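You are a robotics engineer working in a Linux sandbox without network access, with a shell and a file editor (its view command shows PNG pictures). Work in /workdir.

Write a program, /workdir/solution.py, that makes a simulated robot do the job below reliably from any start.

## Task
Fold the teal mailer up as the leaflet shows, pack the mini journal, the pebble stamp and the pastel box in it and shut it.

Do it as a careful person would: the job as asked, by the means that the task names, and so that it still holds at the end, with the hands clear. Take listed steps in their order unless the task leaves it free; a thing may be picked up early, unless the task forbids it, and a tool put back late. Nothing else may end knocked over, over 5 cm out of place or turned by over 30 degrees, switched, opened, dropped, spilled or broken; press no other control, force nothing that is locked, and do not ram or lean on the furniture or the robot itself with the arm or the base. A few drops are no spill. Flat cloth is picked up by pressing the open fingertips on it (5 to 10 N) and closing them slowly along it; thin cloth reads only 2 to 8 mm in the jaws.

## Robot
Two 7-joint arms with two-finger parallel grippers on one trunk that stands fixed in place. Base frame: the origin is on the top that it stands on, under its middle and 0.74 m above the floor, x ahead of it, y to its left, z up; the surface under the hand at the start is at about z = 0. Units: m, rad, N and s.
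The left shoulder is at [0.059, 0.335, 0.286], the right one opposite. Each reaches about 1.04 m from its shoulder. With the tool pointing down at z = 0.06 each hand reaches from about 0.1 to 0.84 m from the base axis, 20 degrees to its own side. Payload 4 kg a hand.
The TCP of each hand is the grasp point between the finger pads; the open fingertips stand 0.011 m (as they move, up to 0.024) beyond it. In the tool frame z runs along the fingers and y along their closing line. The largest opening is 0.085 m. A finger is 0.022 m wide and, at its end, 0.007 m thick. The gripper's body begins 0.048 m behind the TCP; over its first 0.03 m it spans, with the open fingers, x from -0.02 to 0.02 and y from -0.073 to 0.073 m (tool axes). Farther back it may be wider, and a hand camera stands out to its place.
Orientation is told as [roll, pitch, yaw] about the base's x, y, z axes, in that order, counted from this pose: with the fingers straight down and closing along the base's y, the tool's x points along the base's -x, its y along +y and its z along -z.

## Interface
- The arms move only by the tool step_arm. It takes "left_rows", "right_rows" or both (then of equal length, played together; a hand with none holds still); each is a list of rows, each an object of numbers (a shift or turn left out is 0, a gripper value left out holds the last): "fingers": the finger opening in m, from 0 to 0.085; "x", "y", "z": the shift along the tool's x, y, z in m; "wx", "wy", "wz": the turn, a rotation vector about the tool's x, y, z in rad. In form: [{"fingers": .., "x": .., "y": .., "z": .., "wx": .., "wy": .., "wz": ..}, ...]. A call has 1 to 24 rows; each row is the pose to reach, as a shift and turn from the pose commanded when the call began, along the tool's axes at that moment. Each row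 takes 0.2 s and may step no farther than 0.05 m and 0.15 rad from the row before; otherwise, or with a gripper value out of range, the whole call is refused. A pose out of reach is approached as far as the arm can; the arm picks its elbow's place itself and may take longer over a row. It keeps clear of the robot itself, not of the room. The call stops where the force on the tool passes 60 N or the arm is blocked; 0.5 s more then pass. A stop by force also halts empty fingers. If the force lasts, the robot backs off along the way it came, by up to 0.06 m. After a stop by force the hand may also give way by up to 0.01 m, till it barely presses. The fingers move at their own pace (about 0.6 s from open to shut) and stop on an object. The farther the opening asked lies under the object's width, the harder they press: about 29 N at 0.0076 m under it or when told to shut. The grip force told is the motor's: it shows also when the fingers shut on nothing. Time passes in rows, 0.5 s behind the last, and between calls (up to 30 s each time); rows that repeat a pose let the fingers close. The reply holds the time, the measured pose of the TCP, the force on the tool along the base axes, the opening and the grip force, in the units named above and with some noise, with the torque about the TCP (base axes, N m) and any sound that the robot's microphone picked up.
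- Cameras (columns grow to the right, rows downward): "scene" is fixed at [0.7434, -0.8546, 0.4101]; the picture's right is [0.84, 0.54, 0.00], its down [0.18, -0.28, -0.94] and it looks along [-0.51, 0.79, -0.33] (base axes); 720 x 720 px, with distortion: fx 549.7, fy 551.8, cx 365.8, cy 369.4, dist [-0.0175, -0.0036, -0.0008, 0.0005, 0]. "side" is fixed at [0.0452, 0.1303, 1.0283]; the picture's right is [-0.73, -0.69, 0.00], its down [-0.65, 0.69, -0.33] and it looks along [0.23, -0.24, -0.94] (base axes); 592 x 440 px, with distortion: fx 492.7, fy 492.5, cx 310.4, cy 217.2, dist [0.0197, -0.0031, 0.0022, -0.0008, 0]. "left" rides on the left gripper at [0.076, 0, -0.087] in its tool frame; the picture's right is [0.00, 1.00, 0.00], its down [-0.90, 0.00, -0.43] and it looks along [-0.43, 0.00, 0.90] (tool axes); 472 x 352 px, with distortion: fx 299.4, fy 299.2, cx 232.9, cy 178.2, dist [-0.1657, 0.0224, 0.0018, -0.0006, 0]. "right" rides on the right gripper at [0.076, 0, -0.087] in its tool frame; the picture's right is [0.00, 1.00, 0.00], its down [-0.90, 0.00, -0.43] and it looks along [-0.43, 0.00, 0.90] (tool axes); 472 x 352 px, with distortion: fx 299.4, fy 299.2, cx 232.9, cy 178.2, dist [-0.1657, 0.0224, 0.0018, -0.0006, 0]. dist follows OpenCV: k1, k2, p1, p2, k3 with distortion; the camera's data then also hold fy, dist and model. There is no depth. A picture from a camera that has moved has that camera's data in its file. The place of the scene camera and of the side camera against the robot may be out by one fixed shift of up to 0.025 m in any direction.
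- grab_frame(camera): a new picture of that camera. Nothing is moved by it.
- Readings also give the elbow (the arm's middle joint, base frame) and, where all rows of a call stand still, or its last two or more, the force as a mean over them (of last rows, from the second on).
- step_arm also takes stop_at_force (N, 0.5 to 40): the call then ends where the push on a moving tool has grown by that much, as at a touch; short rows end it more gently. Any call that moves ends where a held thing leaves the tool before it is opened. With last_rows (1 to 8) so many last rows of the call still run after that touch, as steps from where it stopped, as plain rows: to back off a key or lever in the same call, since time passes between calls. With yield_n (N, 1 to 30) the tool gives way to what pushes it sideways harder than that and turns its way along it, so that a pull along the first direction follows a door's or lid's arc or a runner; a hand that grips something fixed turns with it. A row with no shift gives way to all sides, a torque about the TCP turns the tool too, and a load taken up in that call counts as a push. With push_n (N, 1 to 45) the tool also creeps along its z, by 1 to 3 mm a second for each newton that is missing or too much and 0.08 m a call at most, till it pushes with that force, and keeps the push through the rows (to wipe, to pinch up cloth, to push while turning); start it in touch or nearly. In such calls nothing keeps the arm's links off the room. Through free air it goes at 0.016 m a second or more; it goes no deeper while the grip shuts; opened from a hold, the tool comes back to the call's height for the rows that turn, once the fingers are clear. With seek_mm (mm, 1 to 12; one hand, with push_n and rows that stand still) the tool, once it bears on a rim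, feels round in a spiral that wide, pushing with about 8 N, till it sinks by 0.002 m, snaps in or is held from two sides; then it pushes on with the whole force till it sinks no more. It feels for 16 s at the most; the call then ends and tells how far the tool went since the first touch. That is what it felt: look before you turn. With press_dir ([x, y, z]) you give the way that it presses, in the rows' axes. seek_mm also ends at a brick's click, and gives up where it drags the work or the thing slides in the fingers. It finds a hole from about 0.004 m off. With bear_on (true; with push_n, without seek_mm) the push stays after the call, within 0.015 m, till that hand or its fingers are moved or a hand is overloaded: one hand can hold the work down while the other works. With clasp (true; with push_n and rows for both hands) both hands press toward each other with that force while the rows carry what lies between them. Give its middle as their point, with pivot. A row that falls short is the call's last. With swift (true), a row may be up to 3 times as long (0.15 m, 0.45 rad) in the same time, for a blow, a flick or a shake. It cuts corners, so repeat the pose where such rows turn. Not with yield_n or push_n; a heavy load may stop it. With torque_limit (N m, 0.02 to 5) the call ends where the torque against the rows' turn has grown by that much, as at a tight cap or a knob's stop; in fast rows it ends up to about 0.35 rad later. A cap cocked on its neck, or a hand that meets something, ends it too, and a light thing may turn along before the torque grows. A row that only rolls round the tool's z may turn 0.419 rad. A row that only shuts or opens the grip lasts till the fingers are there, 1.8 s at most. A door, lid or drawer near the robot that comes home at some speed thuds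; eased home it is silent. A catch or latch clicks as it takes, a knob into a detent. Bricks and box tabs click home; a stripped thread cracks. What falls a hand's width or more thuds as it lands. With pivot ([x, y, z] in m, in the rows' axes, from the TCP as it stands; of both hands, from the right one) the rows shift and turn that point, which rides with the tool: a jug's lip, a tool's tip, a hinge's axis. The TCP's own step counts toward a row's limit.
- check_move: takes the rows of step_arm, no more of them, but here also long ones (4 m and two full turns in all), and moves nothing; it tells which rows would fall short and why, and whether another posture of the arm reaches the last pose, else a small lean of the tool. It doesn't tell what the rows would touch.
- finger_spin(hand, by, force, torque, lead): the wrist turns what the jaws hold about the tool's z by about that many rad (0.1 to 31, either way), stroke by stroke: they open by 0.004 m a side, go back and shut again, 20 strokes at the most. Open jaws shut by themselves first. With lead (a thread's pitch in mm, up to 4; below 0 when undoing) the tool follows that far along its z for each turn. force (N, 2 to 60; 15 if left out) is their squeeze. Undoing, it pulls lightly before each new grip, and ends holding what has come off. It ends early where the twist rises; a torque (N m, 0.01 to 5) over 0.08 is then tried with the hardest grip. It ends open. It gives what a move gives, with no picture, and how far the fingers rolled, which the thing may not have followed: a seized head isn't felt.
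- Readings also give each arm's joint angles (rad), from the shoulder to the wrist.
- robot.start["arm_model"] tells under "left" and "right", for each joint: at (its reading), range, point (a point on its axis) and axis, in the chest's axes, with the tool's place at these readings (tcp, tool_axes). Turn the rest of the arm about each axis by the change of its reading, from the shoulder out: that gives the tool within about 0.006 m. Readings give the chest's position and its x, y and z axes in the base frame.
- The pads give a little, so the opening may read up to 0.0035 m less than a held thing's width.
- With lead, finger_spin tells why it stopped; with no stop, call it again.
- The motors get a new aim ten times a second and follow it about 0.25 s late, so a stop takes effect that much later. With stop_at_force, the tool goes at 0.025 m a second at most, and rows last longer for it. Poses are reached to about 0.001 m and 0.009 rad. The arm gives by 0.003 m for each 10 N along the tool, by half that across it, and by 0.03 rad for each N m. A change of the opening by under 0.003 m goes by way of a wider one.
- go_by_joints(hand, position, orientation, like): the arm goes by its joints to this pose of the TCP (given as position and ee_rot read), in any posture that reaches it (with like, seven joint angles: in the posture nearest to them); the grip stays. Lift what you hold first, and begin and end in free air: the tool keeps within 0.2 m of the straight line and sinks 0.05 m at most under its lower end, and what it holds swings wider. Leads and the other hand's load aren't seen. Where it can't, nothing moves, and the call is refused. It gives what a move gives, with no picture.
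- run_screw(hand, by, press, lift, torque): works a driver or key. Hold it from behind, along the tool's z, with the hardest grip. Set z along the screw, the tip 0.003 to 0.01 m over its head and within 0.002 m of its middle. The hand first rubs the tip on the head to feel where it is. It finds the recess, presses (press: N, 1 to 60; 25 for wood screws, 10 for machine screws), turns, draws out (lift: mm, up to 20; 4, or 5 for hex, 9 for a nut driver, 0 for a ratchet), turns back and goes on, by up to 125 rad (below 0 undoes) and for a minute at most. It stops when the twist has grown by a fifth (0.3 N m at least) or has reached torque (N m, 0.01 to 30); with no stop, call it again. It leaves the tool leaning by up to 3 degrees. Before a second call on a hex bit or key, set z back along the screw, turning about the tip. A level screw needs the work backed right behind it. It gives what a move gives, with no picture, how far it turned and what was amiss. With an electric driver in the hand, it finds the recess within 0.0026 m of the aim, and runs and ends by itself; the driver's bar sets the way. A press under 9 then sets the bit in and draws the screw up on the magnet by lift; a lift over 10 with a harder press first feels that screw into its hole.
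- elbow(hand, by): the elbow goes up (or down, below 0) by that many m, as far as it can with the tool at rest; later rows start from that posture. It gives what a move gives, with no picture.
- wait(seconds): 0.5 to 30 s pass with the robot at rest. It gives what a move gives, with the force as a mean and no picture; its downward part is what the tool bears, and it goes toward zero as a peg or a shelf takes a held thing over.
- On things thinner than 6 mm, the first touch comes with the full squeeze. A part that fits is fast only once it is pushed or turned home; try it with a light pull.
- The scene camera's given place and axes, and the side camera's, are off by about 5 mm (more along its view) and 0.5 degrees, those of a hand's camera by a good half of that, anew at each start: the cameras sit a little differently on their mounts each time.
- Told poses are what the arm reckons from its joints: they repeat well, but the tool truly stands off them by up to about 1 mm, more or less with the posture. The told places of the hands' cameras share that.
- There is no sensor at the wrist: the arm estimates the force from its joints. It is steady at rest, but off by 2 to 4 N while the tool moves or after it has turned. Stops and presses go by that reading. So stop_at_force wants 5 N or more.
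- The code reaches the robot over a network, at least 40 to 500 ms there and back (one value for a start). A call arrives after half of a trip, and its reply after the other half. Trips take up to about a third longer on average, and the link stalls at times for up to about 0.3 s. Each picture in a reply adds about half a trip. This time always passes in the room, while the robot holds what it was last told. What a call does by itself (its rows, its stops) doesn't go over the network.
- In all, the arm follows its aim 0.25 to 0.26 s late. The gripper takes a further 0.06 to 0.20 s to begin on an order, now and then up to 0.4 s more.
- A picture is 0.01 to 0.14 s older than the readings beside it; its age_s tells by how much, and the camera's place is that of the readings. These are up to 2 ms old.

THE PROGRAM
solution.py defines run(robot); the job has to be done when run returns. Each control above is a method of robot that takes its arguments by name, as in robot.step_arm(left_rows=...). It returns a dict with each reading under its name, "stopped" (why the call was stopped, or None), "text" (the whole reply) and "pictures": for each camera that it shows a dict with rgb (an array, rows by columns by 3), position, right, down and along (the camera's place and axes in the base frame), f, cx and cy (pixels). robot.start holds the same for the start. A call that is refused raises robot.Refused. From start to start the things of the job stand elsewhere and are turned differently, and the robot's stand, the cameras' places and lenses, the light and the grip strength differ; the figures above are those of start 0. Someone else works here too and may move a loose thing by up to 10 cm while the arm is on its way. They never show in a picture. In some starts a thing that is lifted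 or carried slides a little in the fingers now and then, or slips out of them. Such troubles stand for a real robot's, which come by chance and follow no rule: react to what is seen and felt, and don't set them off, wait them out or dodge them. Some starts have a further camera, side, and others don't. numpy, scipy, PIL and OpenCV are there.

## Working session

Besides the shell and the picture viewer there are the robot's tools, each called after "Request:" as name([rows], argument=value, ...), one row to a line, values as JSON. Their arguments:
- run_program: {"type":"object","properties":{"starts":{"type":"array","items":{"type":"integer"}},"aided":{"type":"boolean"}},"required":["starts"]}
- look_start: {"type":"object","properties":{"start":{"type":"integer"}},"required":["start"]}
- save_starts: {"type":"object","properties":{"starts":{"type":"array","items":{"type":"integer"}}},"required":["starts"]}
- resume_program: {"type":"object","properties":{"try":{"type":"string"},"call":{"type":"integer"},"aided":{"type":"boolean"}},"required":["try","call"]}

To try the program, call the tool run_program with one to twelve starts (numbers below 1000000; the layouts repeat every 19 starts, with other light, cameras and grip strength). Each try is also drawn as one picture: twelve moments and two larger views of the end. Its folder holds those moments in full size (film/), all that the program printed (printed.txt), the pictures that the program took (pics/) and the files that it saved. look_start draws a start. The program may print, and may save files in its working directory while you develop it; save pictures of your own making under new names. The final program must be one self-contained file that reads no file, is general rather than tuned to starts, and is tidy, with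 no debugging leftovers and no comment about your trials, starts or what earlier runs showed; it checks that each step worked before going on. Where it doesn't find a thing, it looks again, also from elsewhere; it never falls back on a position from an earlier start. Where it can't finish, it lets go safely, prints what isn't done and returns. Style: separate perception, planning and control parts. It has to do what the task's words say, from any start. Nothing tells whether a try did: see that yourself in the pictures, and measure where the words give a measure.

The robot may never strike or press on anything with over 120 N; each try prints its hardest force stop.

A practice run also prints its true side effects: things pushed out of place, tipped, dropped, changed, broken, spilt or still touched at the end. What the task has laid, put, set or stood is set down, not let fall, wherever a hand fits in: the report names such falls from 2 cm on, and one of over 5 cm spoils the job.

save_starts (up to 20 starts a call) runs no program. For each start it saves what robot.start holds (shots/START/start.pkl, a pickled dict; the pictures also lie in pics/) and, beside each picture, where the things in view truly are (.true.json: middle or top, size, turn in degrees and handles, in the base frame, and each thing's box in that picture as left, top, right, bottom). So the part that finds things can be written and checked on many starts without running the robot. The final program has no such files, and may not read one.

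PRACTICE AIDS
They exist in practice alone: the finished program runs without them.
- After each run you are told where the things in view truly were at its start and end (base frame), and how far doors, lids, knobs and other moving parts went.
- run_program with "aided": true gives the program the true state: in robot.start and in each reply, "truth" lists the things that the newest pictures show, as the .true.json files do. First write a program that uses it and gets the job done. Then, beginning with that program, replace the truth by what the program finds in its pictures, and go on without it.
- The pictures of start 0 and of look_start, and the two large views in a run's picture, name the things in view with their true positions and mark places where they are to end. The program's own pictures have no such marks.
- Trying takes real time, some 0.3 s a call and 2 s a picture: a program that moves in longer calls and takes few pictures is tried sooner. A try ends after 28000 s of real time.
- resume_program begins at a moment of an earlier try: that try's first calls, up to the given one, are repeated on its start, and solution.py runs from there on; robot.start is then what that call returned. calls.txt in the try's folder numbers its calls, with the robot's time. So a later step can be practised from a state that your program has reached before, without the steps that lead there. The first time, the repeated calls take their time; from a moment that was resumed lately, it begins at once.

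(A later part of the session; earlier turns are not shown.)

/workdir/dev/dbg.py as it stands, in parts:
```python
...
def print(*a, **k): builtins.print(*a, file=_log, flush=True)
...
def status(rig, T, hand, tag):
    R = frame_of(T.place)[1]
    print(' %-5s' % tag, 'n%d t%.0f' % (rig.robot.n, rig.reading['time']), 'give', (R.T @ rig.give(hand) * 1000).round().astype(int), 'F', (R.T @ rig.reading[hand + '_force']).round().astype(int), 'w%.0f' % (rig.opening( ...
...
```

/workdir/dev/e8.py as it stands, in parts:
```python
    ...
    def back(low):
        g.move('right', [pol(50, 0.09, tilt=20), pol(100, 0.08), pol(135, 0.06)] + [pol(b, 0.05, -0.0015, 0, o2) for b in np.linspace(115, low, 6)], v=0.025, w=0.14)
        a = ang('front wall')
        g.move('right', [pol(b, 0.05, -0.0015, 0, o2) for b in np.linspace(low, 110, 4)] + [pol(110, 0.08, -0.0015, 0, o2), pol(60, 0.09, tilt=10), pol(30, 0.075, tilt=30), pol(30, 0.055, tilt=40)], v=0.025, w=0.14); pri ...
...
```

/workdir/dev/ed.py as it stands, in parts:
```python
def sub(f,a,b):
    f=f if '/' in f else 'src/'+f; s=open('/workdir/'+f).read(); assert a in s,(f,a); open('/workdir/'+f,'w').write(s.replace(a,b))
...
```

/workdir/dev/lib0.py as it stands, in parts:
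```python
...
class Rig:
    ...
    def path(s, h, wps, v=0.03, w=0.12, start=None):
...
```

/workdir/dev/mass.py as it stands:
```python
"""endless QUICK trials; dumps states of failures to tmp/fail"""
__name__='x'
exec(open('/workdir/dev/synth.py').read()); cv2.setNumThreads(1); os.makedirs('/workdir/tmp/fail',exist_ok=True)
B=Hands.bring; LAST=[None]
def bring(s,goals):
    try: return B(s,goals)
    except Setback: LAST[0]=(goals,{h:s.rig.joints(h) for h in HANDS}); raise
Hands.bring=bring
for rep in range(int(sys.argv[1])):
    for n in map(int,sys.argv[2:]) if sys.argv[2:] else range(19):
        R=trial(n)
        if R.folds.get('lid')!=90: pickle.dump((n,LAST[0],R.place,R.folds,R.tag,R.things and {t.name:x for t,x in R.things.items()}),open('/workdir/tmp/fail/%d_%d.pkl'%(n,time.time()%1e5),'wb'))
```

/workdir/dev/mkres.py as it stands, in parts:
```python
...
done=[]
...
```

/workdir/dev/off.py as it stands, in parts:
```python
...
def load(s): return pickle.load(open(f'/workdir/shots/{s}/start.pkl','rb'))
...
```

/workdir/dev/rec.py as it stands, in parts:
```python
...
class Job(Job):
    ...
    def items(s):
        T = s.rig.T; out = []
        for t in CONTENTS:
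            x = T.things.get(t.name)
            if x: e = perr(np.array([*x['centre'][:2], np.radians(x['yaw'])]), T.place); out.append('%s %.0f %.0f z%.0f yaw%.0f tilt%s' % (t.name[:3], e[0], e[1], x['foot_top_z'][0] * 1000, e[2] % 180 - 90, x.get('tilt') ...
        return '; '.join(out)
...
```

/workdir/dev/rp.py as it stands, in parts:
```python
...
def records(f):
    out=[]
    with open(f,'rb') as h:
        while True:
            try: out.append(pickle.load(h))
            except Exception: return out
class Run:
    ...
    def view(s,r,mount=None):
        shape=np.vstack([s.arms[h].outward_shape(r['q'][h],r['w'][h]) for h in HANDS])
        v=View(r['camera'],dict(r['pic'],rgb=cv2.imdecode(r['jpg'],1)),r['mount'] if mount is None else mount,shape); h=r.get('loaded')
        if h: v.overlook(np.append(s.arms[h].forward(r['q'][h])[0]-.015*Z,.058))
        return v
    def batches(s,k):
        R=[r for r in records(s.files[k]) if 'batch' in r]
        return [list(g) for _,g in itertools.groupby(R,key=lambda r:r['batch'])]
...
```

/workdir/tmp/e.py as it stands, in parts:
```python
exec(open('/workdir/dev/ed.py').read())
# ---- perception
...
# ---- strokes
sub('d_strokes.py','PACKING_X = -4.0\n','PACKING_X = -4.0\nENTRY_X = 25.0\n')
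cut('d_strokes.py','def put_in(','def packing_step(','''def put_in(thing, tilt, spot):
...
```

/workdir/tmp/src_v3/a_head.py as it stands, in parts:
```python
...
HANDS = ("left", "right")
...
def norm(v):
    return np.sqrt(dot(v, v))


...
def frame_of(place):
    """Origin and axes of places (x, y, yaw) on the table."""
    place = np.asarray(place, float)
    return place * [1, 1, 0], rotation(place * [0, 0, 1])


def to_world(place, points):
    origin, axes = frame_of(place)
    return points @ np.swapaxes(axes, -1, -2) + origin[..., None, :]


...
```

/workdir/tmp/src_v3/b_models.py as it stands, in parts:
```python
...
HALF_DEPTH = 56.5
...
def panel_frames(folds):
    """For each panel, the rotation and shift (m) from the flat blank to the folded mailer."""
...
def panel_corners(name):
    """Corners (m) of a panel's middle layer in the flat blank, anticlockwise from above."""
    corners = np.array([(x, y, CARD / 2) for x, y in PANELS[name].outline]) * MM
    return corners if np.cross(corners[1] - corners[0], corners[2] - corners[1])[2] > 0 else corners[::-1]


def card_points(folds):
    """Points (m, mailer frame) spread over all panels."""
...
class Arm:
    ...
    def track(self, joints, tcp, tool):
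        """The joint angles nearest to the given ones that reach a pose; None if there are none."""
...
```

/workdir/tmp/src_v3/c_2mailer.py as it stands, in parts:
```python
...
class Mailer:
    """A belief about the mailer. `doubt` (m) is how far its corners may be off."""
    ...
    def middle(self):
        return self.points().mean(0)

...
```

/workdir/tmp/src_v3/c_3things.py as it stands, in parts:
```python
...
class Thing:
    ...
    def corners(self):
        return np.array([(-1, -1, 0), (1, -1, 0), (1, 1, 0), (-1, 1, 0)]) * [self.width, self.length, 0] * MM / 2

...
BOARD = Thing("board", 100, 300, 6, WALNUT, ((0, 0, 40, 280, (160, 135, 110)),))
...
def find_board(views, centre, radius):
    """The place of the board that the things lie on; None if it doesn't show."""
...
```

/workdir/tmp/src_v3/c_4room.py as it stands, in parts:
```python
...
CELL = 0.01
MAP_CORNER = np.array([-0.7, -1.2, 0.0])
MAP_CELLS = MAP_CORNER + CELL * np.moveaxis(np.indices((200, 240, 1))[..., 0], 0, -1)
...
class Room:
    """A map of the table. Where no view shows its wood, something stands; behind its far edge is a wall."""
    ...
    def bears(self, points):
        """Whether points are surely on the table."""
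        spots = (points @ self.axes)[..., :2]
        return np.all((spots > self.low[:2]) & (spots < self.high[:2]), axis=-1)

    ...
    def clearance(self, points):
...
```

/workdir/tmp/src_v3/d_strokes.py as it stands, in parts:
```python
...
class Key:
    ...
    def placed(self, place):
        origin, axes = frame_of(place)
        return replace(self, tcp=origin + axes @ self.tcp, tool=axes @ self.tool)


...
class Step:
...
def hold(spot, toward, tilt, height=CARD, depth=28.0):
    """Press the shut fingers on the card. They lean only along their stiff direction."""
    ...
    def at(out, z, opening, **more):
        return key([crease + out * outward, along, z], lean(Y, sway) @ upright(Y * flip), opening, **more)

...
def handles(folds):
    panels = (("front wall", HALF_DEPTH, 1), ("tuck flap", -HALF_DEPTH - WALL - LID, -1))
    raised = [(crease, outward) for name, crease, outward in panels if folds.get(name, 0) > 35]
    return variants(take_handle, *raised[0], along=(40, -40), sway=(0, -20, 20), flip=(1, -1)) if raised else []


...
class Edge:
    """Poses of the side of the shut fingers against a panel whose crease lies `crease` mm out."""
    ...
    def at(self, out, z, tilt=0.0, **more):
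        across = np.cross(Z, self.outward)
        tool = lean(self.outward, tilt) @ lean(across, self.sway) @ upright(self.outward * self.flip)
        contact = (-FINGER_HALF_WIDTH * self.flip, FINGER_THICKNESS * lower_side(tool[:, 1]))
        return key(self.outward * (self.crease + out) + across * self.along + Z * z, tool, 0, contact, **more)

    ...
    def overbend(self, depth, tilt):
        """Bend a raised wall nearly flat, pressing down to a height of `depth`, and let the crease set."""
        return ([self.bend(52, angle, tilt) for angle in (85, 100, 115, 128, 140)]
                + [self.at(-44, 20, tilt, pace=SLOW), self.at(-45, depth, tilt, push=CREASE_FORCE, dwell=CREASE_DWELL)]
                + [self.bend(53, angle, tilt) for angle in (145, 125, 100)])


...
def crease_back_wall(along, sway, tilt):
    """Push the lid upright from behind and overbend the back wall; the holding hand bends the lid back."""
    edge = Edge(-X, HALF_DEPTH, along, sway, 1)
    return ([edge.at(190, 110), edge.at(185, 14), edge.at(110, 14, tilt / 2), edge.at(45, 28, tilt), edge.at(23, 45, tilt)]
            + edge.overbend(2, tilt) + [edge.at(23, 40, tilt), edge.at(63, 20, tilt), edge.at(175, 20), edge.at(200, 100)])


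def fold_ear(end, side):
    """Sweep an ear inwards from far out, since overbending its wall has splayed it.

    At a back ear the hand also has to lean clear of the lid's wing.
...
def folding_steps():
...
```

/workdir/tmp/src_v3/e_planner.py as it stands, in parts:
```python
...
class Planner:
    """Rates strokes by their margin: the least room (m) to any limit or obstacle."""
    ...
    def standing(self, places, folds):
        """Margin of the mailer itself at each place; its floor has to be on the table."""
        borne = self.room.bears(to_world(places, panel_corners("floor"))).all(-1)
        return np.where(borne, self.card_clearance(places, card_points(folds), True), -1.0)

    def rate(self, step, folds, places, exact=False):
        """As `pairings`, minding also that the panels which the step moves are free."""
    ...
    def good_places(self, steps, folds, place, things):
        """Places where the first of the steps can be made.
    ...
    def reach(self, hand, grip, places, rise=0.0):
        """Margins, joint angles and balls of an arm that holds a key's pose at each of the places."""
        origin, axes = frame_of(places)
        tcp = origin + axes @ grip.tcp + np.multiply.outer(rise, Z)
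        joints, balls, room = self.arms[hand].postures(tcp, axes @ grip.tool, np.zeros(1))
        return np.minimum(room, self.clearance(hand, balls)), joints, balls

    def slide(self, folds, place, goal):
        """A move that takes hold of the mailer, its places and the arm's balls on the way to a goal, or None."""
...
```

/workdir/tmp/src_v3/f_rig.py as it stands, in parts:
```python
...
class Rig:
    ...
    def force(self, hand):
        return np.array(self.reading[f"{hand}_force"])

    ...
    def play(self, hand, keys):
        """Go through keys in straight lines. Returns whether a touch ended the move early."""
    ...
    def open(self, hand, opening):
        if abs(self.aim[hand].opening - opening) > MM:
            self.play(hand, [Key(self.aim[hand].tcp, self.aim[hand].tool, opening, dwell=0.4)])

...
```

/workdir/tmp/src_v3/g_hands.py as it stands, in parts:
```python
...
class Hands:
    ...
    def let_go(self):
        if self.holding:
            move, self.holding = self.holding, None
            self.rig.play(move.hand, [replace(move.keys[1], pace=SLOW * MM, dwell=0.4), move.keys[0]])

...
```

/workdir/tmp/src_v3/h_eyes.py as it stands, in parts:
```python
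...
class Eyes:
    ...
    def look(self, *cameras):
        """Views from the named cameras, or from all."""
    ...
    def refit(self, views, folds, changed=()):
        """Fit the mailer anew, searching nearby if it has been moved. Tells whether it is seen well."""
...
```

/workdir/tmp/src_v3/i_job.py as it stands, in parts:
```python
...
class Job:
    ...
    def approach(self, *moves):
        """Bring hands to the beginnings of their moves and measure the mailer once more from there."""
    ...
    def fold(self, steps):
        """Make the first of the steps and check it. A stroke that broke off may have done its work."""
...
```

View /workdir/runs/028_start506/film.png

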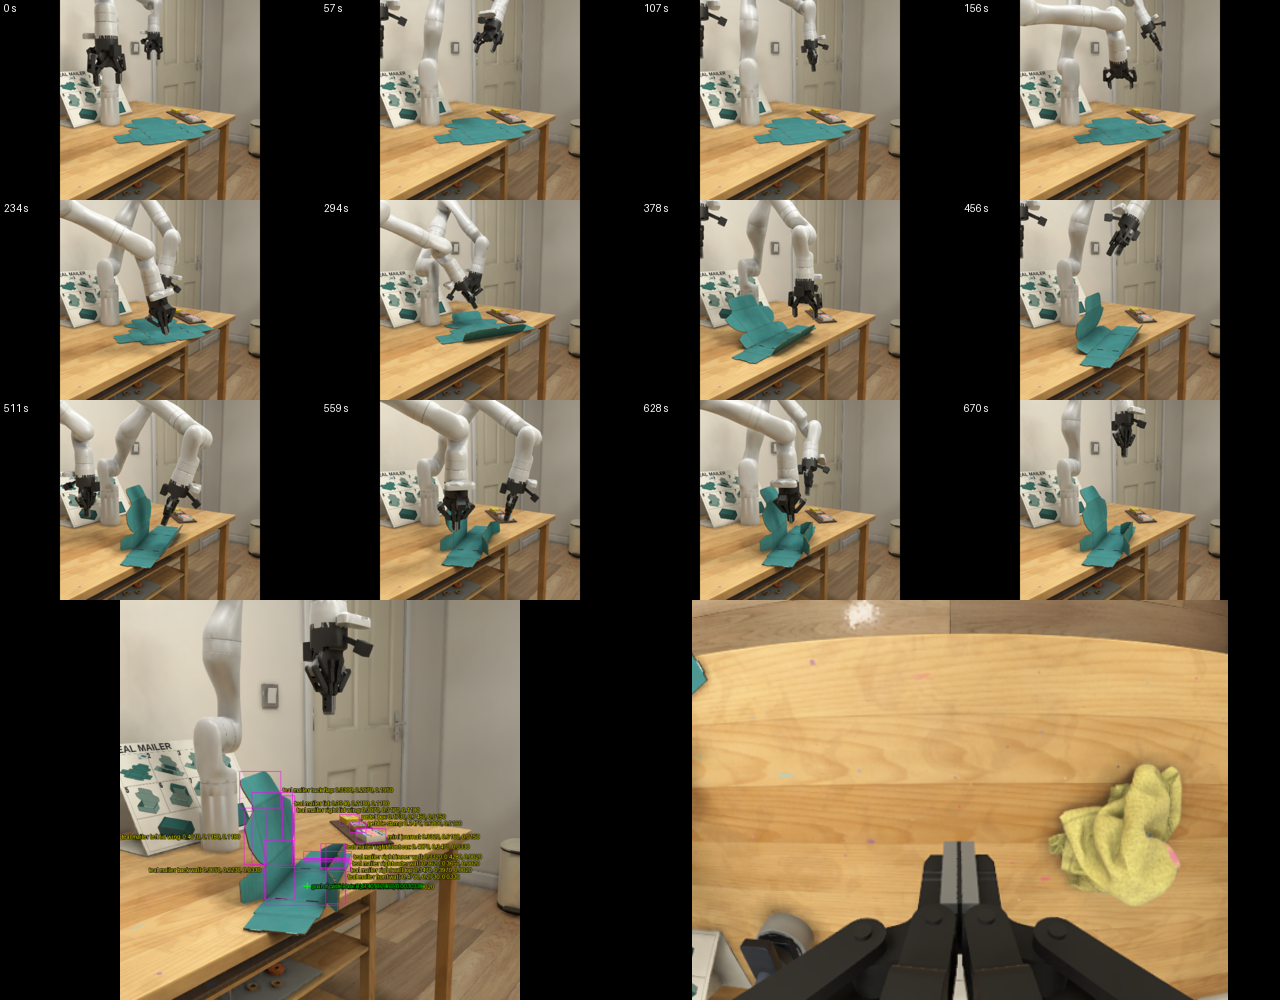

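```bash
cd /workdir; sed -n 157,166p runs/028_start506/calls.txt | cut -c1-260; cat > tmp/t1.py <<'E'
exec(open('/workdir/dev/rp.py').read())
R=Run('028_start506'); b=R.batches(4)
for x in b[:2]:
    r=x[-1]; print(r['call'],r['place'],r['belief'][0],{k:(v['centre'],v['yaw'],v['size']) for k,v in r['things'].items() if 'board' in k})
r=b[0][-1]; x=r['things']['narrow walnut board']; bp=np.array([*x['centre'][:2],np.radians(x['yaw'])])
o,A=frame_of(bp)
for t in np.linspace(0,1,11):
    p=r['place']*(1-t)+t*b[1][-1]['place']; P=to_world(p,card_points(r['expected'])); d=(np.abs((P-o)@A)-BOARD.corners()[2]-.026*Z).max(1); print('%.1f %.0f'%(t,d.min()*1000),end='; ')
E
python3 tmp/t1.py; cat dev/off.py | head -30
```

```text
157 366.5 s grab_frame
158 366.7 s grab_frame
159 370.9 s step_arm
160 372.7 s step_arm
161 374.5 s step_arm
162 375.5 s step_arm
163 378.1 s step_arm
164 378.3 s grab_frame
165 378.4 s grab_frame
166 378.6 s grab_frame
158 [ 0.39   0.384 -0.453] [ 0.39   0.384 -0.452] {'narrow walnut board': ([0.289, 0.677, 0.003], -120.0, [0.1, 0.3, 0.006])}
167 [0.36  0.231 0.159] [0.379 0.239 0.13 ] {'narrow walnut board': ([0.289, 0.677, 0.003], -120.0, [0.1, 0.3, 0.006])}
0.0 11; 0.1 10; 0.2 2; 0.3 -1; 0.4 8; 0.5 22; 0.6 35; 0.7 46; 0.8 56; 0.9 77; 1.0 98; """offline helpers"""
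import pickle,glob,time,sys
for f in sorted(glob.glob('/workdir/src/[a-z]_*.py')): exec(compile(open(f).read(),f,'exec'))
np.set_printoptions(suppress=True,precision=3,linewidth=200)
LAY=[(.308,-.208,-23),(.144,-.129,-7),(.239,-.412,-137),(.339,.327,2),(.208,-.259,-125),(.287,-.229,-1),(.212,-.277,-117),(.256,-.434,-117),(.388,-.19,25),(.238,.247,19),(.246,-.412,-146),(.381,.294,-26),(.383,.375,-29),(.272,-.194,-27),(.456,.138,-41),(.383,.242,-28),(.269,-.389,-121),(.345,-.194,-5),(.254,-.146,29)]
LAY=[np.array([x,y,np.radians(t)]) for x,y,t in LAY]
def load(s): return pickle.load(open(f'/workdir/shots/{s}/start.pkl','rb'))
S0=load(0); ARMS={h:Arm(S0['arm_model'][h],np.array(S0['chest position'])) for h in HANDS}
class FakeRoom:
    def __init__(s,place): s.o,s.R=frame_of(place)
    def clearance(s,b):
        q=(b-s.o)@s.R; d=np.maximum(np.abs(q-[-.49,0,0])-[.08,.23,.26],0)
        return np.minimum(norm(d),q[...,0]+.6).astype(np.float32)
exec(open('/workdir/dev/fake.py').read())
import json
def truth(n):
    T={}
    for f in glob.glob(f'/workdir/shots/{n}/pics/*.true.json'):
        j=json.load(open(f)); T.update({x['name']:x for x in (j['things'] if isinstance(j,dict) else j)})
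    return T
class TrueRoom:
    def __init__(s,n):
        T=truth(n); s.o,s.R=frame_of(LAY[n]); st=T['pebble stamp']
        s.board=np.array([*st['centre'][:2],np.radians(st['yaw']+5)]); s.board[:2]=to_world(s.board,np.array([[0,.01,0]]))[0,:2]
        s.leaf=np.array([*T['leaflet']['centre'][:2],np.radians(T['leaflet']['yaw'])]) if 'leaflet' in T else np.r_[to_world(LAY[n],np.array([[-.48,0,0]]))[0,:2],LAY[n][2]+np.pi/2]
    def clearance(s,b):
        def box(pl,h): o,R=frame_of(pl); return norm(np.maximum(np.abs((b-o)@R)-h,0))
        return np.min([box(s.board,[.05,.15,.025]),box(s.leaf,[.21,.09,.1]),box(s.leaf,[.21,.03,.265]),((b-s.o)@s.R)[...,0]+.62],0).astype(np.float32)
    def bears(s,p): q=(p-s.o)@s.R; return (q[...,0]<.15)&(q[...,0]>-.6)&(q[...,1]<.6)
def start_views(n,cams=('scene','side','left','right')):
```

```bash
cd /workdir; cat > tmp/t1.py <<'E'
exec(open('/workdir/dev/rp.py').read())
for d in sorted(glob.glob('/workdir/runs/02[28]_*')):
    prev=None
    for f in sorted(glob.glob(d+'/rec*.pkl'))[1:]:
        for r in records(f):
            if 'batch' not in r: continue
            if prev and norm((r['belief'][0]-prev['belief'][0])*[1,1,.15])>.03 and norm((r['place']-prev['place'])*[1,1,.15])>.02:
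                e=r['place']-r['belief'][0]; m=r['place']-prev['place']; A=frame_of(r['place'])[1]
                print(d[-8:],r['tag'][:18],'front',r['expected'].get('front wall'),'move',((m@A)*[1000,1000,57]).round(),'err',((e@A)*[1000,1000,57]).round())
            prev=r
E
python3 tmp/t1.py | sort -k1.28 | awk '{$1="";print}' | sed 's/  */ /g' | grep -E "front (52|None)|err \[ ?-?[0-9][0-9]" | head -30
```

```text
 prise the tuck fla front 52 move [ -7. -105. 13.] err [-20. 3. 0.]
 prise the tuck fla front 52 move [ -0. -45. 13.] err [-31. 5. -1.]
 crease the back wa front 52 move [ -38. -167. 36.] err [-18. -6. 2.]
 crease the back wa front 52 move [ -53. -146. 35.] err [-19. -5. 2.]
 prise the tuck fla front 52 move [ -6. -34. 19.] err [-27. 6. -0.]
 prise the tuck fla front 52 move [ -6. -86. 8.] err [-21. 2. 1.]
 prise the tuck fla front 52 move [ 30. -49. -53.] err [-21. 0. 3.]
 crease the front w front 52 move [ 66. -47. 19.] err [-14. -4. -2.]
 raise the back wal front 52 move [-118. 36. 20.] err [-23. -2. -1.]
 prise the tuck fla front 52 move [-12. -34. -28.] err [-20. 4. 1.]
 prise the tuck fla front 52 move [-13. -33. -31.] err [-20. 1. 1.]
 prise the tuck fla front 52 move [-30. -44. 35.] err [-19. 3. 1.]
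 crease the front w front 52 move [-94. -1. -36.] err [-21. -0. 2.]
 raise the back wal front 52 move [-98. -2. -4.] err [-22. 2. 3.]
 prise the tuck fla front 52 move [115. -90. -33.] err [-20. 0. 2.]
 prise the tuck fla front 52 move [123. -87. -67.] err [-21. 2. 1.]
 prise the tuck fla front 52 move [39. 10. -8.] err [-23. -0. 1.]
 fold the right fro front 91 move [131. -36. 27.] err [-21. 25. -27.]
 prise the front wa front None move [ -59. -119. 315.] err [ 18. 0. 358.]
 prise the front wa front None move [ 2. 16. 21.] err [18. -0. -1.]
 prise the front wa front None move [-12. 39. 19.] err [18. 4. 1.]
 prise the front wa front None move [-27. -11. 291.] err [ 17. -2. 357.]
 prise the front wa front None move [-33. -69. 310.] err [ 16. 3. 359.]
 prise the front wa front None move [-37. 55. 45.] err [20. 1. -0.]
 prise the front wa front None move [-58. 71. 38.] err [25. 6. 0.]
```

```bash
cd /workdir; pkill -f mass.py; cat > dev/st.py <<'E'
"""planner state of a recorded run: P,r=state('028_start506',call)"""
import os
exec(open('/workdir/dev/rp.py').read())
def state(name,call=10**9):
    R=Run(name); cache='/workdir/tmp/fullroom_%s.pkl'%name
    if not os.path.exists(cache):
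        S=[r for b in R.batches(0) for r in b]; first=next(b for j in range(1,len(R.files)) for b in R.batches(j)); mounts={r['camera']:r['mount'] for r in S+first}
        views=[R.view(r,mounts[r['camera']]) for r in S]; m=Mailer(*first[0]['belief'],0.0005)
        fixed=[v for v in views if v.camera not in HANDS]; nf=len({v.camera for v in fixed}); around=[v for v in views if v.camera in HANDS][-4:]
        pickle.dump(Room(views,m,find_board(around[:2]+fixed[-nf:],m.middle(),0.65)).__dict__,open(cache,'wb'))
    room=Room.__new__(Room); room.__dict__=pickle.load(open(cache,'rb'))
    r=[r for f in R.files[1:] for r in records(f) if r['call']<=call][-1]
    return Planner(R.arms,room),r
def roommap(room,shapes,fn='/workdir/tmp/m.png'):
    im=np.full(MAP_CELLS.shape[:2]+(3,),255,np.uint8); im[room.bears(MAP_CELLS)]=(200,255,200); im[(MAP_CELLS@room.axes)[...,0]>room.front]=(150,150,150); im[room.clearance(MAP_CELLS+.005*Z)<=0]=(80,80,200)
    im=cv2.resize(im,None,fx=4,fy=4,interpolation=0); px=lambda P:np.int32(((P-MAP_CORNER)/CELL+.5)[...,1::-1]*4)
    for y in(-.335,0,.335): cv2.circle(im,px(np.array([.059*abs(y)/.335,y,0])).tolist(),20,(0,0,0),1)
    for (pl,folds),c in zip(shapes,itertools.cycle([(200,120,0),(0,140,255),(200,0,200)])):
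        for n,(A,s) in panel_frames(folds).items(): cv2.polylines(im,[px(to_world(pl,panel_corners(n)@A.T+s))],1,c)
    cv2.imwrite(fn,im[140:620,100:860])
E
cat > tmp/t1.py <<'E'
exec(open('/workdir/dev/st.py').read())
P,r=state('028_start506'); pl=r['belief'][0]; F=r['expected']; S=folding_steps(); S=S[[s.name for s in S].index('fold the right back ear'):]
print(P.standing(pl[None],F)); G=P.good_places(S,F,pl,np.zeros((0,3))); print(len(G),G[:3])
for h in HANDS: print(h,[round(float(min(P.reach(h,k,pl[None])[0][0] for k in keys))*1000) for keys in handles(F)])
print([P.slide(F,pl,g) is not None for g in G[:3]])
roommap(P.room,[(pl,F)]+[(g,F) for g in G[:1]])
E
python3 tmp/t1.py
```

```text
[-1.]
164 [array([0.373, 0.241, 0.168]), array([0.36 , 0.249, 0.144]), array([0.415, 0.197, 0.128])]
left [51, 51, 64, 102, 41, 41, 64, 64, 58, 103, 37, 37]
right [-43, -43, 12, 12, -104, -104, -4, -4, 42, 42, -57, -57]
[True, True, True]
```

```bash
cd /workdir; cat > tmp/t1.py <<'E'
exec(open('/workdir/dev/st.py').read())
P,r=state('028_start506'); pl=r['belief'][0]; F=r['expected']; S=folding_steps(); S=S[[s.name for s in S].index('fold the right back ear'):]
th=to_world(P.room.board, np.outer([-0.1, 0, 0.1], Y)); print(P.room.board,P.room.front,P.room.low,P.room.high,pl@P.room.axes, np.degrees(np.arctan2(*P.room.axes[1::-1,0])))
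for i in range(2):
    t=time.time(); G=P.good_places(S,F,pl,th); print(len(G),G[:3],time.time()-t)
    print([P.slide(F,pl,g) is not None for g in G[:3]])
roommap(P.room,[(pl,F)]+[(g,F) for g in G[:1]])
E
python3 tmp/t1.py; grep -A8 "back ear" runs/028_start506/log.txt | head -12
```

```text
[0.283 0.682 1.047] 0.5116096845301158 [-0.24 -0.04 -0.04] [0.487 0.84  0.044] [0.418 0.247 0.443] 0.14889744634555158
150 [array([0.407, 0.219, 0.152]), array([0.407, 0.194, 0.095]), array([0.406, 0.209, 0.032])] 2.3600988388061523
[True, True, True]
172 [array([0.371, 0.24 , 0.14 ]), array([0.387, 0.237, 0.118]), array([0.366, 0.231, 0.138])] 2.7097859382629395
[True, True, True]
## fold the right back ear  call 282 t596 real 1267
   margin -1000 None
   SLIDE from [0.418 0.248 0.443]
   SLID to [0.418 0.248 0.443] t596
   margin -1000 None
Attempt 1 failed: no room to fold the right back ear
## fold the right back ear  call 283 t628 real 1440
   margin -1000 None
   SLIDE from [0.418 0.248 0.443]
   SLID to [0.418 0.248 0.443] t628
   margin -1000 None
Attempt 2 failed: no room to fold the right back ear
```

View /workdir/tmp/m.png

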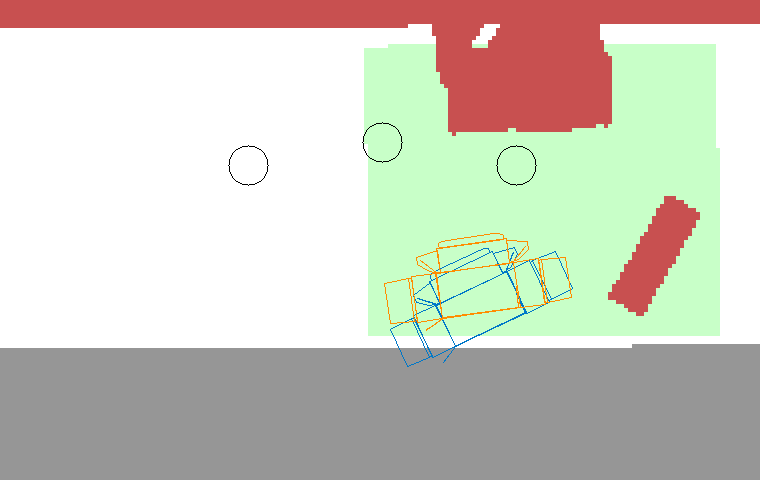

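```bash
cd /workdir; cat > tmp/x.py <<'E'
def go_on(job):
    step=[s for s in folding_steps() if s.name=='crease the back wall'][0]; rig=job.rig; T=rig.T
    m,holder,worker=job.rate(step); job.approach(holder,worker); job.hands.hold(holder); job.eyes.refit(job.eyes.look(),{})
    n=[k is worker.keys for k in step.strokes].index(True); along,sway=list(itertools.product((45,-45),(0,-15,15)))[n]; print(along,sway,worker.hand)
    e=Edge(-X,HALF_DEPTH,along,sway,1)
    def run(name,pts):
        print(name); done=[]
        try:
            for p in pts:
                rig.play(worker.hand,job.placed([e.at(*p)])); done.append(p); T.look(('scene',),'%s%d_%d'%(name,*p[:2])); status(rig,T,worker.hand,'%d,%d'%p[:2]); print('      hold',norm(rig.force(holder.hand)).round())
                if norm(rig.force(worker.hand))>20: break
        except Setback as s: print(s)
        rig.play(worker.hand,job.placed([e.at(*p) for p in done[::-1]])); T.look(('scene',),name); status(rig,T,worker.hand,'out')
    run('hi',[(195,125,0),(150,138,0),(115,163,5),(65,183,12),(12,190,20),(10,150,20),(8,100,20),(6,52,20)])
    run('far',[(208,110,0),(208,50,0),(200,14,0),(170,14,2),(140,14,6),(110,14,10),(80,20,15),(45,28,20),(23,45,20)])
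    run('old',[(190,110,0),(188,60,0),(185,14,0),(150,14,5),(130,14,8),(110,14,10),(95,17,12)])
E
python3 dev/mkres.py 028_start310 162 1 tmp/x.py
```

```text
resume at ('crease the back wall', '162') done 3
```

Request:
resume_program(try="028_start310", call=162, aided=true)

```text
start 310: the program ran to its end; ended at 433 s after 72 calls; force stops 0; side effects: swap box is still touched; picture: runs/029_start310/film.png
truly, at the start (base frame, m): teal mailer middle [0.212, -0.277, 0.002], turned -27.0 degrees; mini journal middle [0.529, -0.32, 0.015], turned -8.0 degrees; teal mailer inside top [0.214, -0.273, 0.003], turned -27.0 degrees; pebble stamp middle [0.508, -0.424, 0.016], turned -17.0 degrees; pastel box middle [0.484, -0.519, 0.015], turned -9.0 degrees; leaflet middle [0.461, 0.083, 0.133], turned -46.0 degrees; teal mailer tuck flap middle [0.33, -0.048, 0.002], turned to -0.0 degrees (shut 90.0, open 0.0); teal mailer lid middle [0.292, -0.122, 0.002], turned to -0.0 degrees (shut 90.0, open 0.0); teal mailer right lid wing middle [0.391, -0.172, 0.002], turned to 0.0 degrees (shut 90.0, open 0.0); teal mailer left lid wing middle [0.195, -0.071, 0.002], turned to 0.0 degrees (shut 90.0, open 0.0); teal mailer back wall middle [0.253, -0.199, 0.002], turned to -0.0 degrees (shut 90.0, open 0.0); teal mailer right back ear middle [0.359, -0.255, 0.002], turned to 0.0 degrees (shut 90.0, open 0.0); teal mailer left back ear middle [0.146, -0.145, 0.002], turned to 0.0 degrees (shut 90.0, open 0.0); teal mailer right outer wall middle [0.328, -0.337, 0.002], turned to -0.0 degrees (shut 90.0, open 0.0); narrow walnut board middle [0.509, -0.414, 0.003], turned -12.0 degrees; teal mailer right wall top middle [0.359, -0.353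, 0.002], turned to 0.0 degrees (shut 90.0, open 0.0)
truly, at the end (base frame, m): teal mailer middle [0.271, -0.207, 0.002], turned 12.0 degrees; mini journal middle [0.529, -0.32, 0.015], turned -8.0 degrees; teal mailer inside top [0.271, -0.203, 0.003], turned 12.0 degrees; pebble stamp middle [0.508, -0.424, 0.016], turned -17.0 degrees; pastel box middle [0.484, -0.519, 0.015], turned -9.0 degrees; teal mailer front wall middle [0.286, -0.28, 0.027], turned to 54.0 degrees (shut 90.0, open 0.0); teal mailer right outer wall middle [0.399, -0.181, 0.002], turned to 0.6 degrees (shut 90.0, open 0.0); teal mailer right front ear middle [0.404, -0.255, 0.026], turned to 0.1 degrees (shut 90.0, open 0.0); teal mailer tuck flap middle [0.235, -0.028, 0.156], turned to 16.7 degrees (shut 90.0, open 0.0); teal mailer back wall middle [0.256, -0.131, 0.025], turned to 47.8 degrees (shut 90.0, open 0.0); teal mailer right wall top middle [0.433, -0.174, 0.002], turned to -0.0 degrees (shut 90.0, open 0.0); teal mailer right back ear middle [0.373, -0.108, 0.024], turned to 0.1 degrees (shut 90.0, open 0.0); teal mailer lid middle [0.244, -0.075, 0.089], turned to 0.9 degrees (shut 90.0, open 0.0); teal mailer left lid wing middle [0.136, -0.097, 0.09], turned to 0.9 degrees (shut 90.0, open 0.0); teal mailer right inner wall middle [0.466, -0.167, 0.003], turned to -0.0 degrees (shut 90.0, open 0.0); teal mailer right lid wing middle [0.352, -0.052, 0.09], turned to 0.1 degrees (shut 90.0, open 0.0)
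truly, parts that move: teal mailer tuck flap turns from 90 (shut) to 0 (open) degrees: -0 at the start, -10.1 to 61.4 on the way, 16.7 at the end; teal mailer lid turns from 90 (shut) to 0 (open) degrees: -0 at the start, -0 to 6.7 on the way, 0.9 at the end; teal mailer right lid wing turns from 90 (shut) to 0 (open) degrees: 0 at the start, 0 to 0.2 on the way, 0.1 at the end; teal mailer left lid wing turns from 90 (shut) to 0 (open) degrees: 0 at the start, 0 to 1 on the way, 0.9 at the end; teal mailer back wall turns from 90 (shut) to 0 (open) degrees: -0 at the start, -0.1 to 95 on the way, 47.8 at the end; teal mailer right back ear turns from 90 (shut) to 0 (open) degrees: 0 at the start, 0 to 0.1 on the way, 0.1 at the end; teal mailer left back ear turns from 90 (shut) to 0 (open) degrees: 0 at the start, 0 to 0.3 on the way, 0.3 at the end; teal mailer right outer wall turns from 90 (shut) to 0 (open) degrees: -0 at the start, -0 to 0.7 on the way, 0.6 at the end
```

```bash
cd /workdir; cat runs/029_start310/log.txt | tr '\n' '~' | sed 's/~ *hold/ h/g; s/n[0-9]* t[0-9]* give \[[^]]*\]//g; s/w0//g' | tr '~' '\n' | sed 's/  */ /g'; cat dev/mont.py; ls runs/029_start310/*.jpg | wc -l
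```

```text
 margin 20 left
 fit 0.02 [-1.9 -0.8 0.1] d0.5 | tuck=17 front=54 back=45 BOX 271 -207 -78.4
 H35/12
 fit 0.03 [-3.1 -0.7 0.3] d0.6 | 
45 -15 left
hi
 195,125 F [-2 1 2] h 36.0
 150,138 F [-4 -2 2] h 36.0
 115,163 F [-3 0 2] back=54 h 35.0
 65,183 F [-4 0 2] lid=2 back=66 h 35.0
 12,190 F [-6 2 3] lid=4 back=82 h 35.0
 10,150 F [-5 1 2] h 35.0
 8,100 F [-5 0 5] h 36.0
 6,52 F [-4 1 3] back=86 h 36.0
 out F [-2 0 2] lid=1 back=48
far
 208,110 F [-1 1 4] h 36.0
 208,50 F [-3 0 4] h 35.0
 200,14 F [-3 0 2] h 35.0
 170,14 F [-5 0 2] h 36.0
 140,14 F [-5 -1 2] back=52 h 36.0
 110,14 F [-4 0 2] back=58 h 35.0
 80,20 F [-5 -1 4] back=64 h 35.0
 45,28 F [-5 0 2] back=71 h 35.0
 23,45 F [-5 0 2] lid=3 back=80 h 35.0
 out F [-2 -1 0] lid=1 back=48
old
 190,110 F [-5 -1 2] h 35.0
 188,60 F [-2 1 4] h 35.0
 185,14 F [-3 -1 5] h 35.0
 150,14 F [-5 1 3] back=50 h 35.0
 130,14 F [-4 0 3] back=53 h 35.0
 110,14 F [-3 1 2] back=57 h 35.0
 95,17 F [-5 1 2] back=60 h 35.0
 out F [-4 1 2] back=48
## end call 71 t433 real 828
 min 163 229 z6 yaw-20 tilt0; pas 349 145 z6 yaw-21 tilt0; peb 261 187 z6 yaw-29 tilt0
import sys,glob,pickle,numpy as np
from PIL import Image, ImageDraw
# usage: mont.py out cols scale files...
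out,cols,sc=sys.argv[1],int(sys.argv[2]),float(sys.argv[3]); ims=[]
for f in sys.argv[4:]:
    im=Image.fromarray(pickle.load(open(f,'rb'))['pic']['rgb']) if f.endswith('pkl') else Image.open(f).convert('RGB')
    im=im.resize((int(im.width*sc),int(im.height*sc)),Image.LANCZOS); ImageDraw.Draw(im).text((3,3),f[-28:],fill=(255,0,0)); ims.append(im)
W=max(i.width for i in ims);H=max(i.height for i in ims)
M=Image.new('RGB',(W*cols,H*((len(ims)+cols-1)//cols)))
for i,im in enumerate(ims): M.paste(im,(W*(i%cols),H*(i//cols)))
M.save(out)
27
```

```bash
cd /workdir; cd runs/029_start310; python3 ../../dev/mont.py ../../tmp/m.png 4 1 sc*hi115* sc*hi12_* sc*hi6_* sc*far170* sc*far110* sc*old188* sc*old185* sc*old110*; ls pics | tail -3
```

```text
265_scene.png
266_scene.json
266_scene.png
```

View /workdir/tmp/m.png

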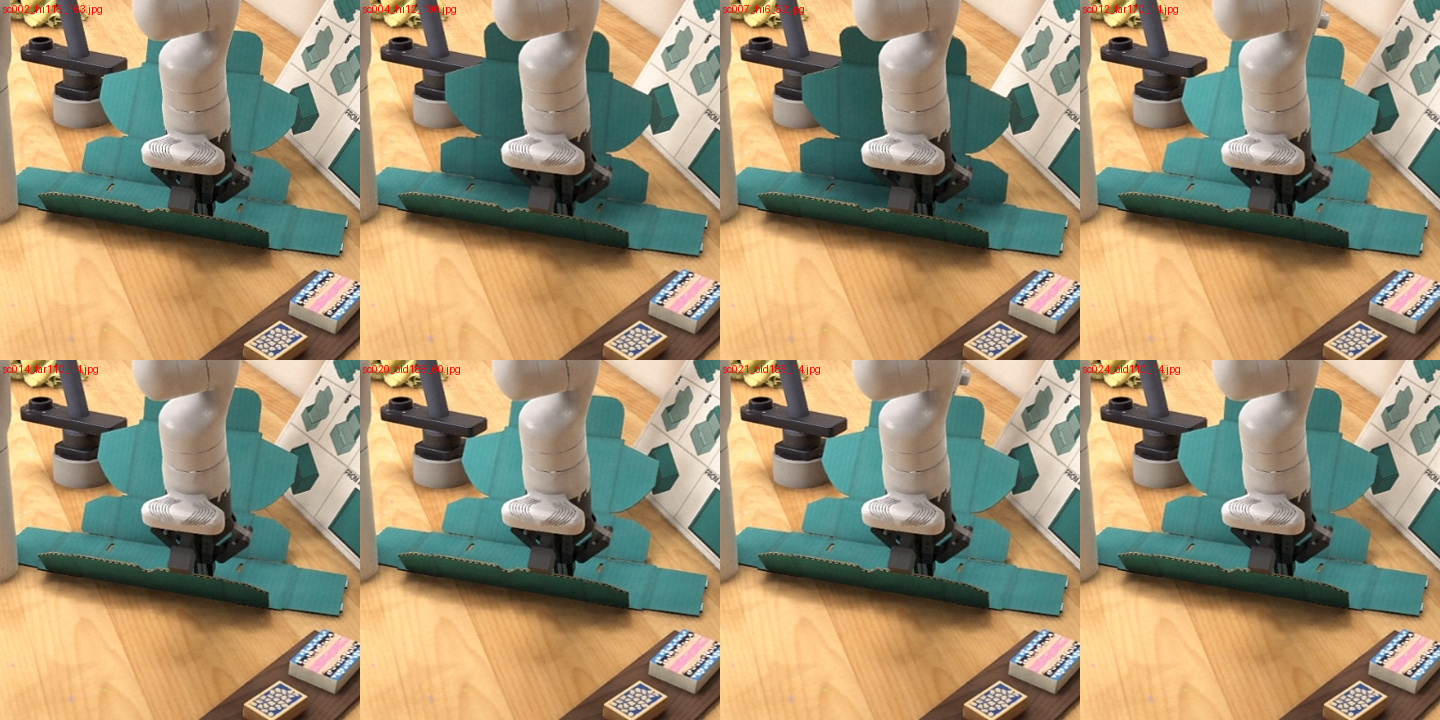

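```bash
cd /workdir; python3 - <<'E'
s=open('tmp/x.py').read(); i=s.index("    run('hi'")
s=s[:i]+"""    run('old',[(190,110,0),(189,80,0),(188,50,0),(185,14,0),(160,14,3),(130,14,8),(110,14,10),(100,16,12),(90,18,13)])
    run('hi',[(195,125,0),(150,138,0),(115,163,5),(65,183,12),(12,190,20),(10,150,20),(6,52,20)])
"""
open('tmp/x.py','w').write(s)
E
python3 dev/mkres.py 028_start310 162 1 tmp/x.py
```

```text
resume at ('crease the back wall', '162') done 3
```

Request:
resume_program(try="028_start310", call=162, aided=true)

```text
start 310: the program ran to its end; ended at 413 s after 53 calls; force stops 0; side effects: swap box is still touched; picture: runs/030_start310/film.png
truly, at the start (base frame, m): teal mailer middle [0.212, -0.277, 0.002], turned -27.0 degrees; mini journal middle [0.529, -0.32, 0.015], turned -8.0 degrees; teal mailer inside top [0.214, -0.273, 0.003], turned -27.0 degrees; pebble stamp middle [0.508, -0.424, 0.016], turned -17.0 degrees; pastel box middle [0.484, -0.519, 0.015], turned -9.0 degrees; leaflet middle [0.461, 0.083, 0.133], turned -46.0 degrees; teal mailer tuck flap middle [0.33, -0.048, 0.002], turned to -0.0 degrees (shut 90.0, open 0.0); teal mailer lid middle [0.292, -0.122, 0.002], turned to -0.0 degrees (shut 90.0, open 0.0); teal mailer right lid wing middle [0.391, -0.172, 0.002], turned to 0.0 degrees (shut 90.0, open 0.0); teal mailer left lid wing middle [0.195, -0.071, 0.002], turned to 0.0 degrees (shut 90.0, open 0.0); teal mailer back wall middle [0.253, -0.199, 0.002], turned to -0.0 degrees (shut 90.0, open 0.0); teal mailer right back ear middle [0.359, -0.255, 0.002], turned to 0.0 degrees (shut 90.0, open 0.0); teal mailer left back ear middle [0.146, -0.145, 0.002], turned to 0.0 degrees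 (shut 90.0, open 0.0); teal mailer right outer wall middle [0.328, -0.337, 0.002], turned to -0.0 degrees (shut 90.0, open 0.0); narrow walnut board middle [0.509, -0.414, 0.003], turned -12.0 degrees; teal mailer right wall top middle [0.359, -0.353, 0.002], turned to 0.0 degrees (shut 90.0, open 0.0)
truly, at the end (base frame, m): teal mailer middle [0.271, -0.207, 0.002], turned 12.0 degrees; mini journal middle [0.529, -0.32, 0.015], turned -8.0 degrees; teal mailer inside top [0.271, -0.203, 0.003], turned 12.0 degrees; pebble stamp middle [0.508, -0.424, 0.016], turned -17.0 degrees; pastel box middle [0.484, -0.519, 0.015], turned -9.0 degrees; teal mailer front wall middle [0.286, -0.28, 0.027], turned to 54.0 degrees (shut 90.0, open 0.0); teal mailer right outer wall middle [0.399, -0.181, 0.002], turned to 0.7 degrees (shut 90.0, open 0.0); teal mailer right front ear middle [0.404, -0.256, 0.026], turned to 0.1 degrees (shut 90.0, open 0.0); teal mailer tuck flap middle [0.235, -0.028, 0.156], turned to 16.6 degrees (shut 90.0, open 0.0); teal mailer back wall middle [0.256, -0.131, 0.025], turned to 47.8 degrees (shut 90.0, open 0.0); teal mailer right wall top middle [0.433, -0.174, 0.002], turned to -0.0 degrees (shut 90.0, open 0.0); teal mailer right back ear middle [0.373, -0.108, 0.024], turned to 0.1 degrees (shut 90.0, open 0.0); teal mailer right inner wall middle [0.466, -0.167, 0.003], turned to 0.0 degrees (shut 90.0, open 0.0); teal mailer lid middle [0.244, -0.075, 0.089], turned to 0.9 degrees (shut 90.0, open 0.0); teal mailer left lid wing middle [0.136, -0.097, 0.09], turned to 0.9 degrees (shut 90.0, open 0.0); teal mailer right lid wing middle [0.352, -0.052, 0.09], turned to 0.2 degrees (shut 90.0, open 0.0)
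truly, parts that move: teal mailer tuck flap turns from 90 (shut) to 0 (open) degrees: -0 at the start, -0 to 17.3 on the way, 16.6 at the end; teal mailer lid turns from 90 (shut) to 0 (open) degrees: -0 at the start, -0 to 5 on the way, 0.9 at the end; teal mailer right lid wing turns from 90 (shut) to 0 (open) degrees: 0 at the start, 0 to 0.2 on the way, 0.2 at the end; teal mailer left lid wing turns from 90 (shut) to 0 (open) degrees: 0 at the start, 0 to 1 on the way, 0.9 at the end; teal mailer back wall turns from 90 (shut) to 0 (open) degrees: -0 at the start, -0 to 86 on the way, 47.8 at the end; teal mailer right back ear turns from 90 (shut) to 0 (open) degrees: 0 at the start, 0 to 0.1 on the way, 0.1 at the end; teal mailer left back ear turns from 90 (shut) to 0 (open) degrees: 0 at the start, 0 to 0.3 on the way, 0.3 at the end; teal mailer right outer wall turns from 90 (shut) to 0 (open) degrees: -0 at the start, -0 to 0.7 on the way, 0.7 at the end
```

```bash
cd /workdir; cat runs/030_start310/log.txt | tr '\n' '~' | sed 's/~ *hold/ h/g; s/n[0-9]* t[0-9]* give \[[^]]*\]//g; s/w0//g' | tr '~' '\n' | sed 's/  */ /g'
```

```text
 margin 20 left
 fit 0.02 [-1.8 -0.9 0.1] d0.5 | tuck=17 front=54 back=45 BOX 271 -207 -78.4
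 H34/11
 fit 0.03 [-3.1 -0.6 0.3] d0.6 | 
45 -15 left
old
 190,110 F [-4 0 2] h 34.0
 189,80 F [-3 0 4] h 34.0
 188,50 F [-4 0 3] h 35.0
 185,14 F [-4 -1 3] h 34.0
 160,14 F [-4 0 1] back=48 h 34.0
 130,14 F [-4 0 2] back=53 h 35.0
 110,14 F [-5 0 2] back=57 h 35.0
 100,16 F [-6 0 2] back=59 h 34.0
 90,18 F [-5 2 1] back=62 h 35.0
 out F [-3 1 1] back=48
hi
 195,125 F [-3 -1 1] h 35.0
 150,138 F [-4 -1 2] h 35.0
 115,163 F [-4 -1 2] back=54 h 35.0
 65,183 F [-5 0 1] lid=2 back=67 h 35.0
 12,190 F [-5 0 2] lid=4 back=82 h 35.0
 10,150 F [-6 0 3] h 35.0
 6,52 F [-6 0 2] back=86 h 35.0
 out F [-2 -1 3] lid=1 back=48
## end call 52 t413 real 179
 min 163 229 z6 yaw-20 tilt0; pas 349 145 z6 yaw-21 tilt0; peb 261 187 z6 yaw-29 tilt0
```

```bash
cd /workdir; cat dev/ed.py; python3 - <<'E'
exec(open('dev/ed.py').read())
sub('d_strokes','''    """Push the lid upright from behind and overbend the back wall; the holding hand bends the lid back."""
    edge = Edge(-X, HALF_DEPTH, along, sway, 1)
    return ([edge.at(190, 110), edge.at(185, 14), edge.at(110, 14, tilt / 2), edge.at(45, 28, tilt), edge.at(23, 45, tilt)]
            + edge.overbend(2, tilt) + [edge.at(23, 40, tilt), edge.at(63, 20, tilt), edge.at(175, 20), edge.at(200, 100)])
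''','''    """Push the lid upright from behind and overbend the back wall; the holding hand bends the lid back.

    The fingertips follow the arc of the tuck flap, whose edge would catch on the hand if it slid along it.
    """
    edge = Edge(-X, HALF_DEPTH, along, sway, 1)
    arc = [(190, 112, 0), (150, 138, 0), (115, 163, 5), (65, 183, 12), (12, 190, tilt), (10, 150, tilt)]
    retreat = [(23, 40, tilt), (63, 20, tilt), (155, 20, 0), (165, 100, 0)]
    return [edge.at(*pose) for pose in arc] + edge.overbend(2, tilt) + [edge.at(*pose) for pose in retreat]
''')
s=open('tmp/x.py').read(); i=s.index("    run('old'")
s=s[:i]+"""    K=job.placed([e.at(190, 110), e.at(185, 14), e.at(110, 14, 10), e.at(45, 28, 20), e.at(23, 45, 20)])
    try: rig.play(worker.hand,K)
    except Setback as s: print(s)
    T.look(('scene','side'),'jam'); status(rig,T,worker.hand,'old'); rig.play(worker.hand,K[1::-1]); job.hands.let_go(); job.eyes.track({}, ['back wall'])
    job.fold([step])
"""
open('tmp/x.py','w').write(s)
E
python3 dev/mkres.py 028_start310 162 1 tmp/x.py
```

```text
def sub(f,a,b):
    f=f if '/' in f else 'src/'+f; s=open('/workdir/'+f).read(); assert a in s,(f,a); open('/workdir/'+f,'w').write(s.replace(a,b))
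def cut(f,a,z,b):
    f=f if '/' in f else 'src/'+f; s=open('/workdir/'+f).read(); i=s.index(a); j=s.index(z,i) if z else len(s); open('/workdir/'+f,'w').write(s[:i]+b+s[j:])
resume at ('crease the back wall', '162') done 3Traceback (most recent call last):
  File "<stdin>", line 2, in <module>
  File "<string>", line 2, in sub
FileNotFoundError: [Errno 2] No such file or directory: '/workdir/src/d_strokes'
```

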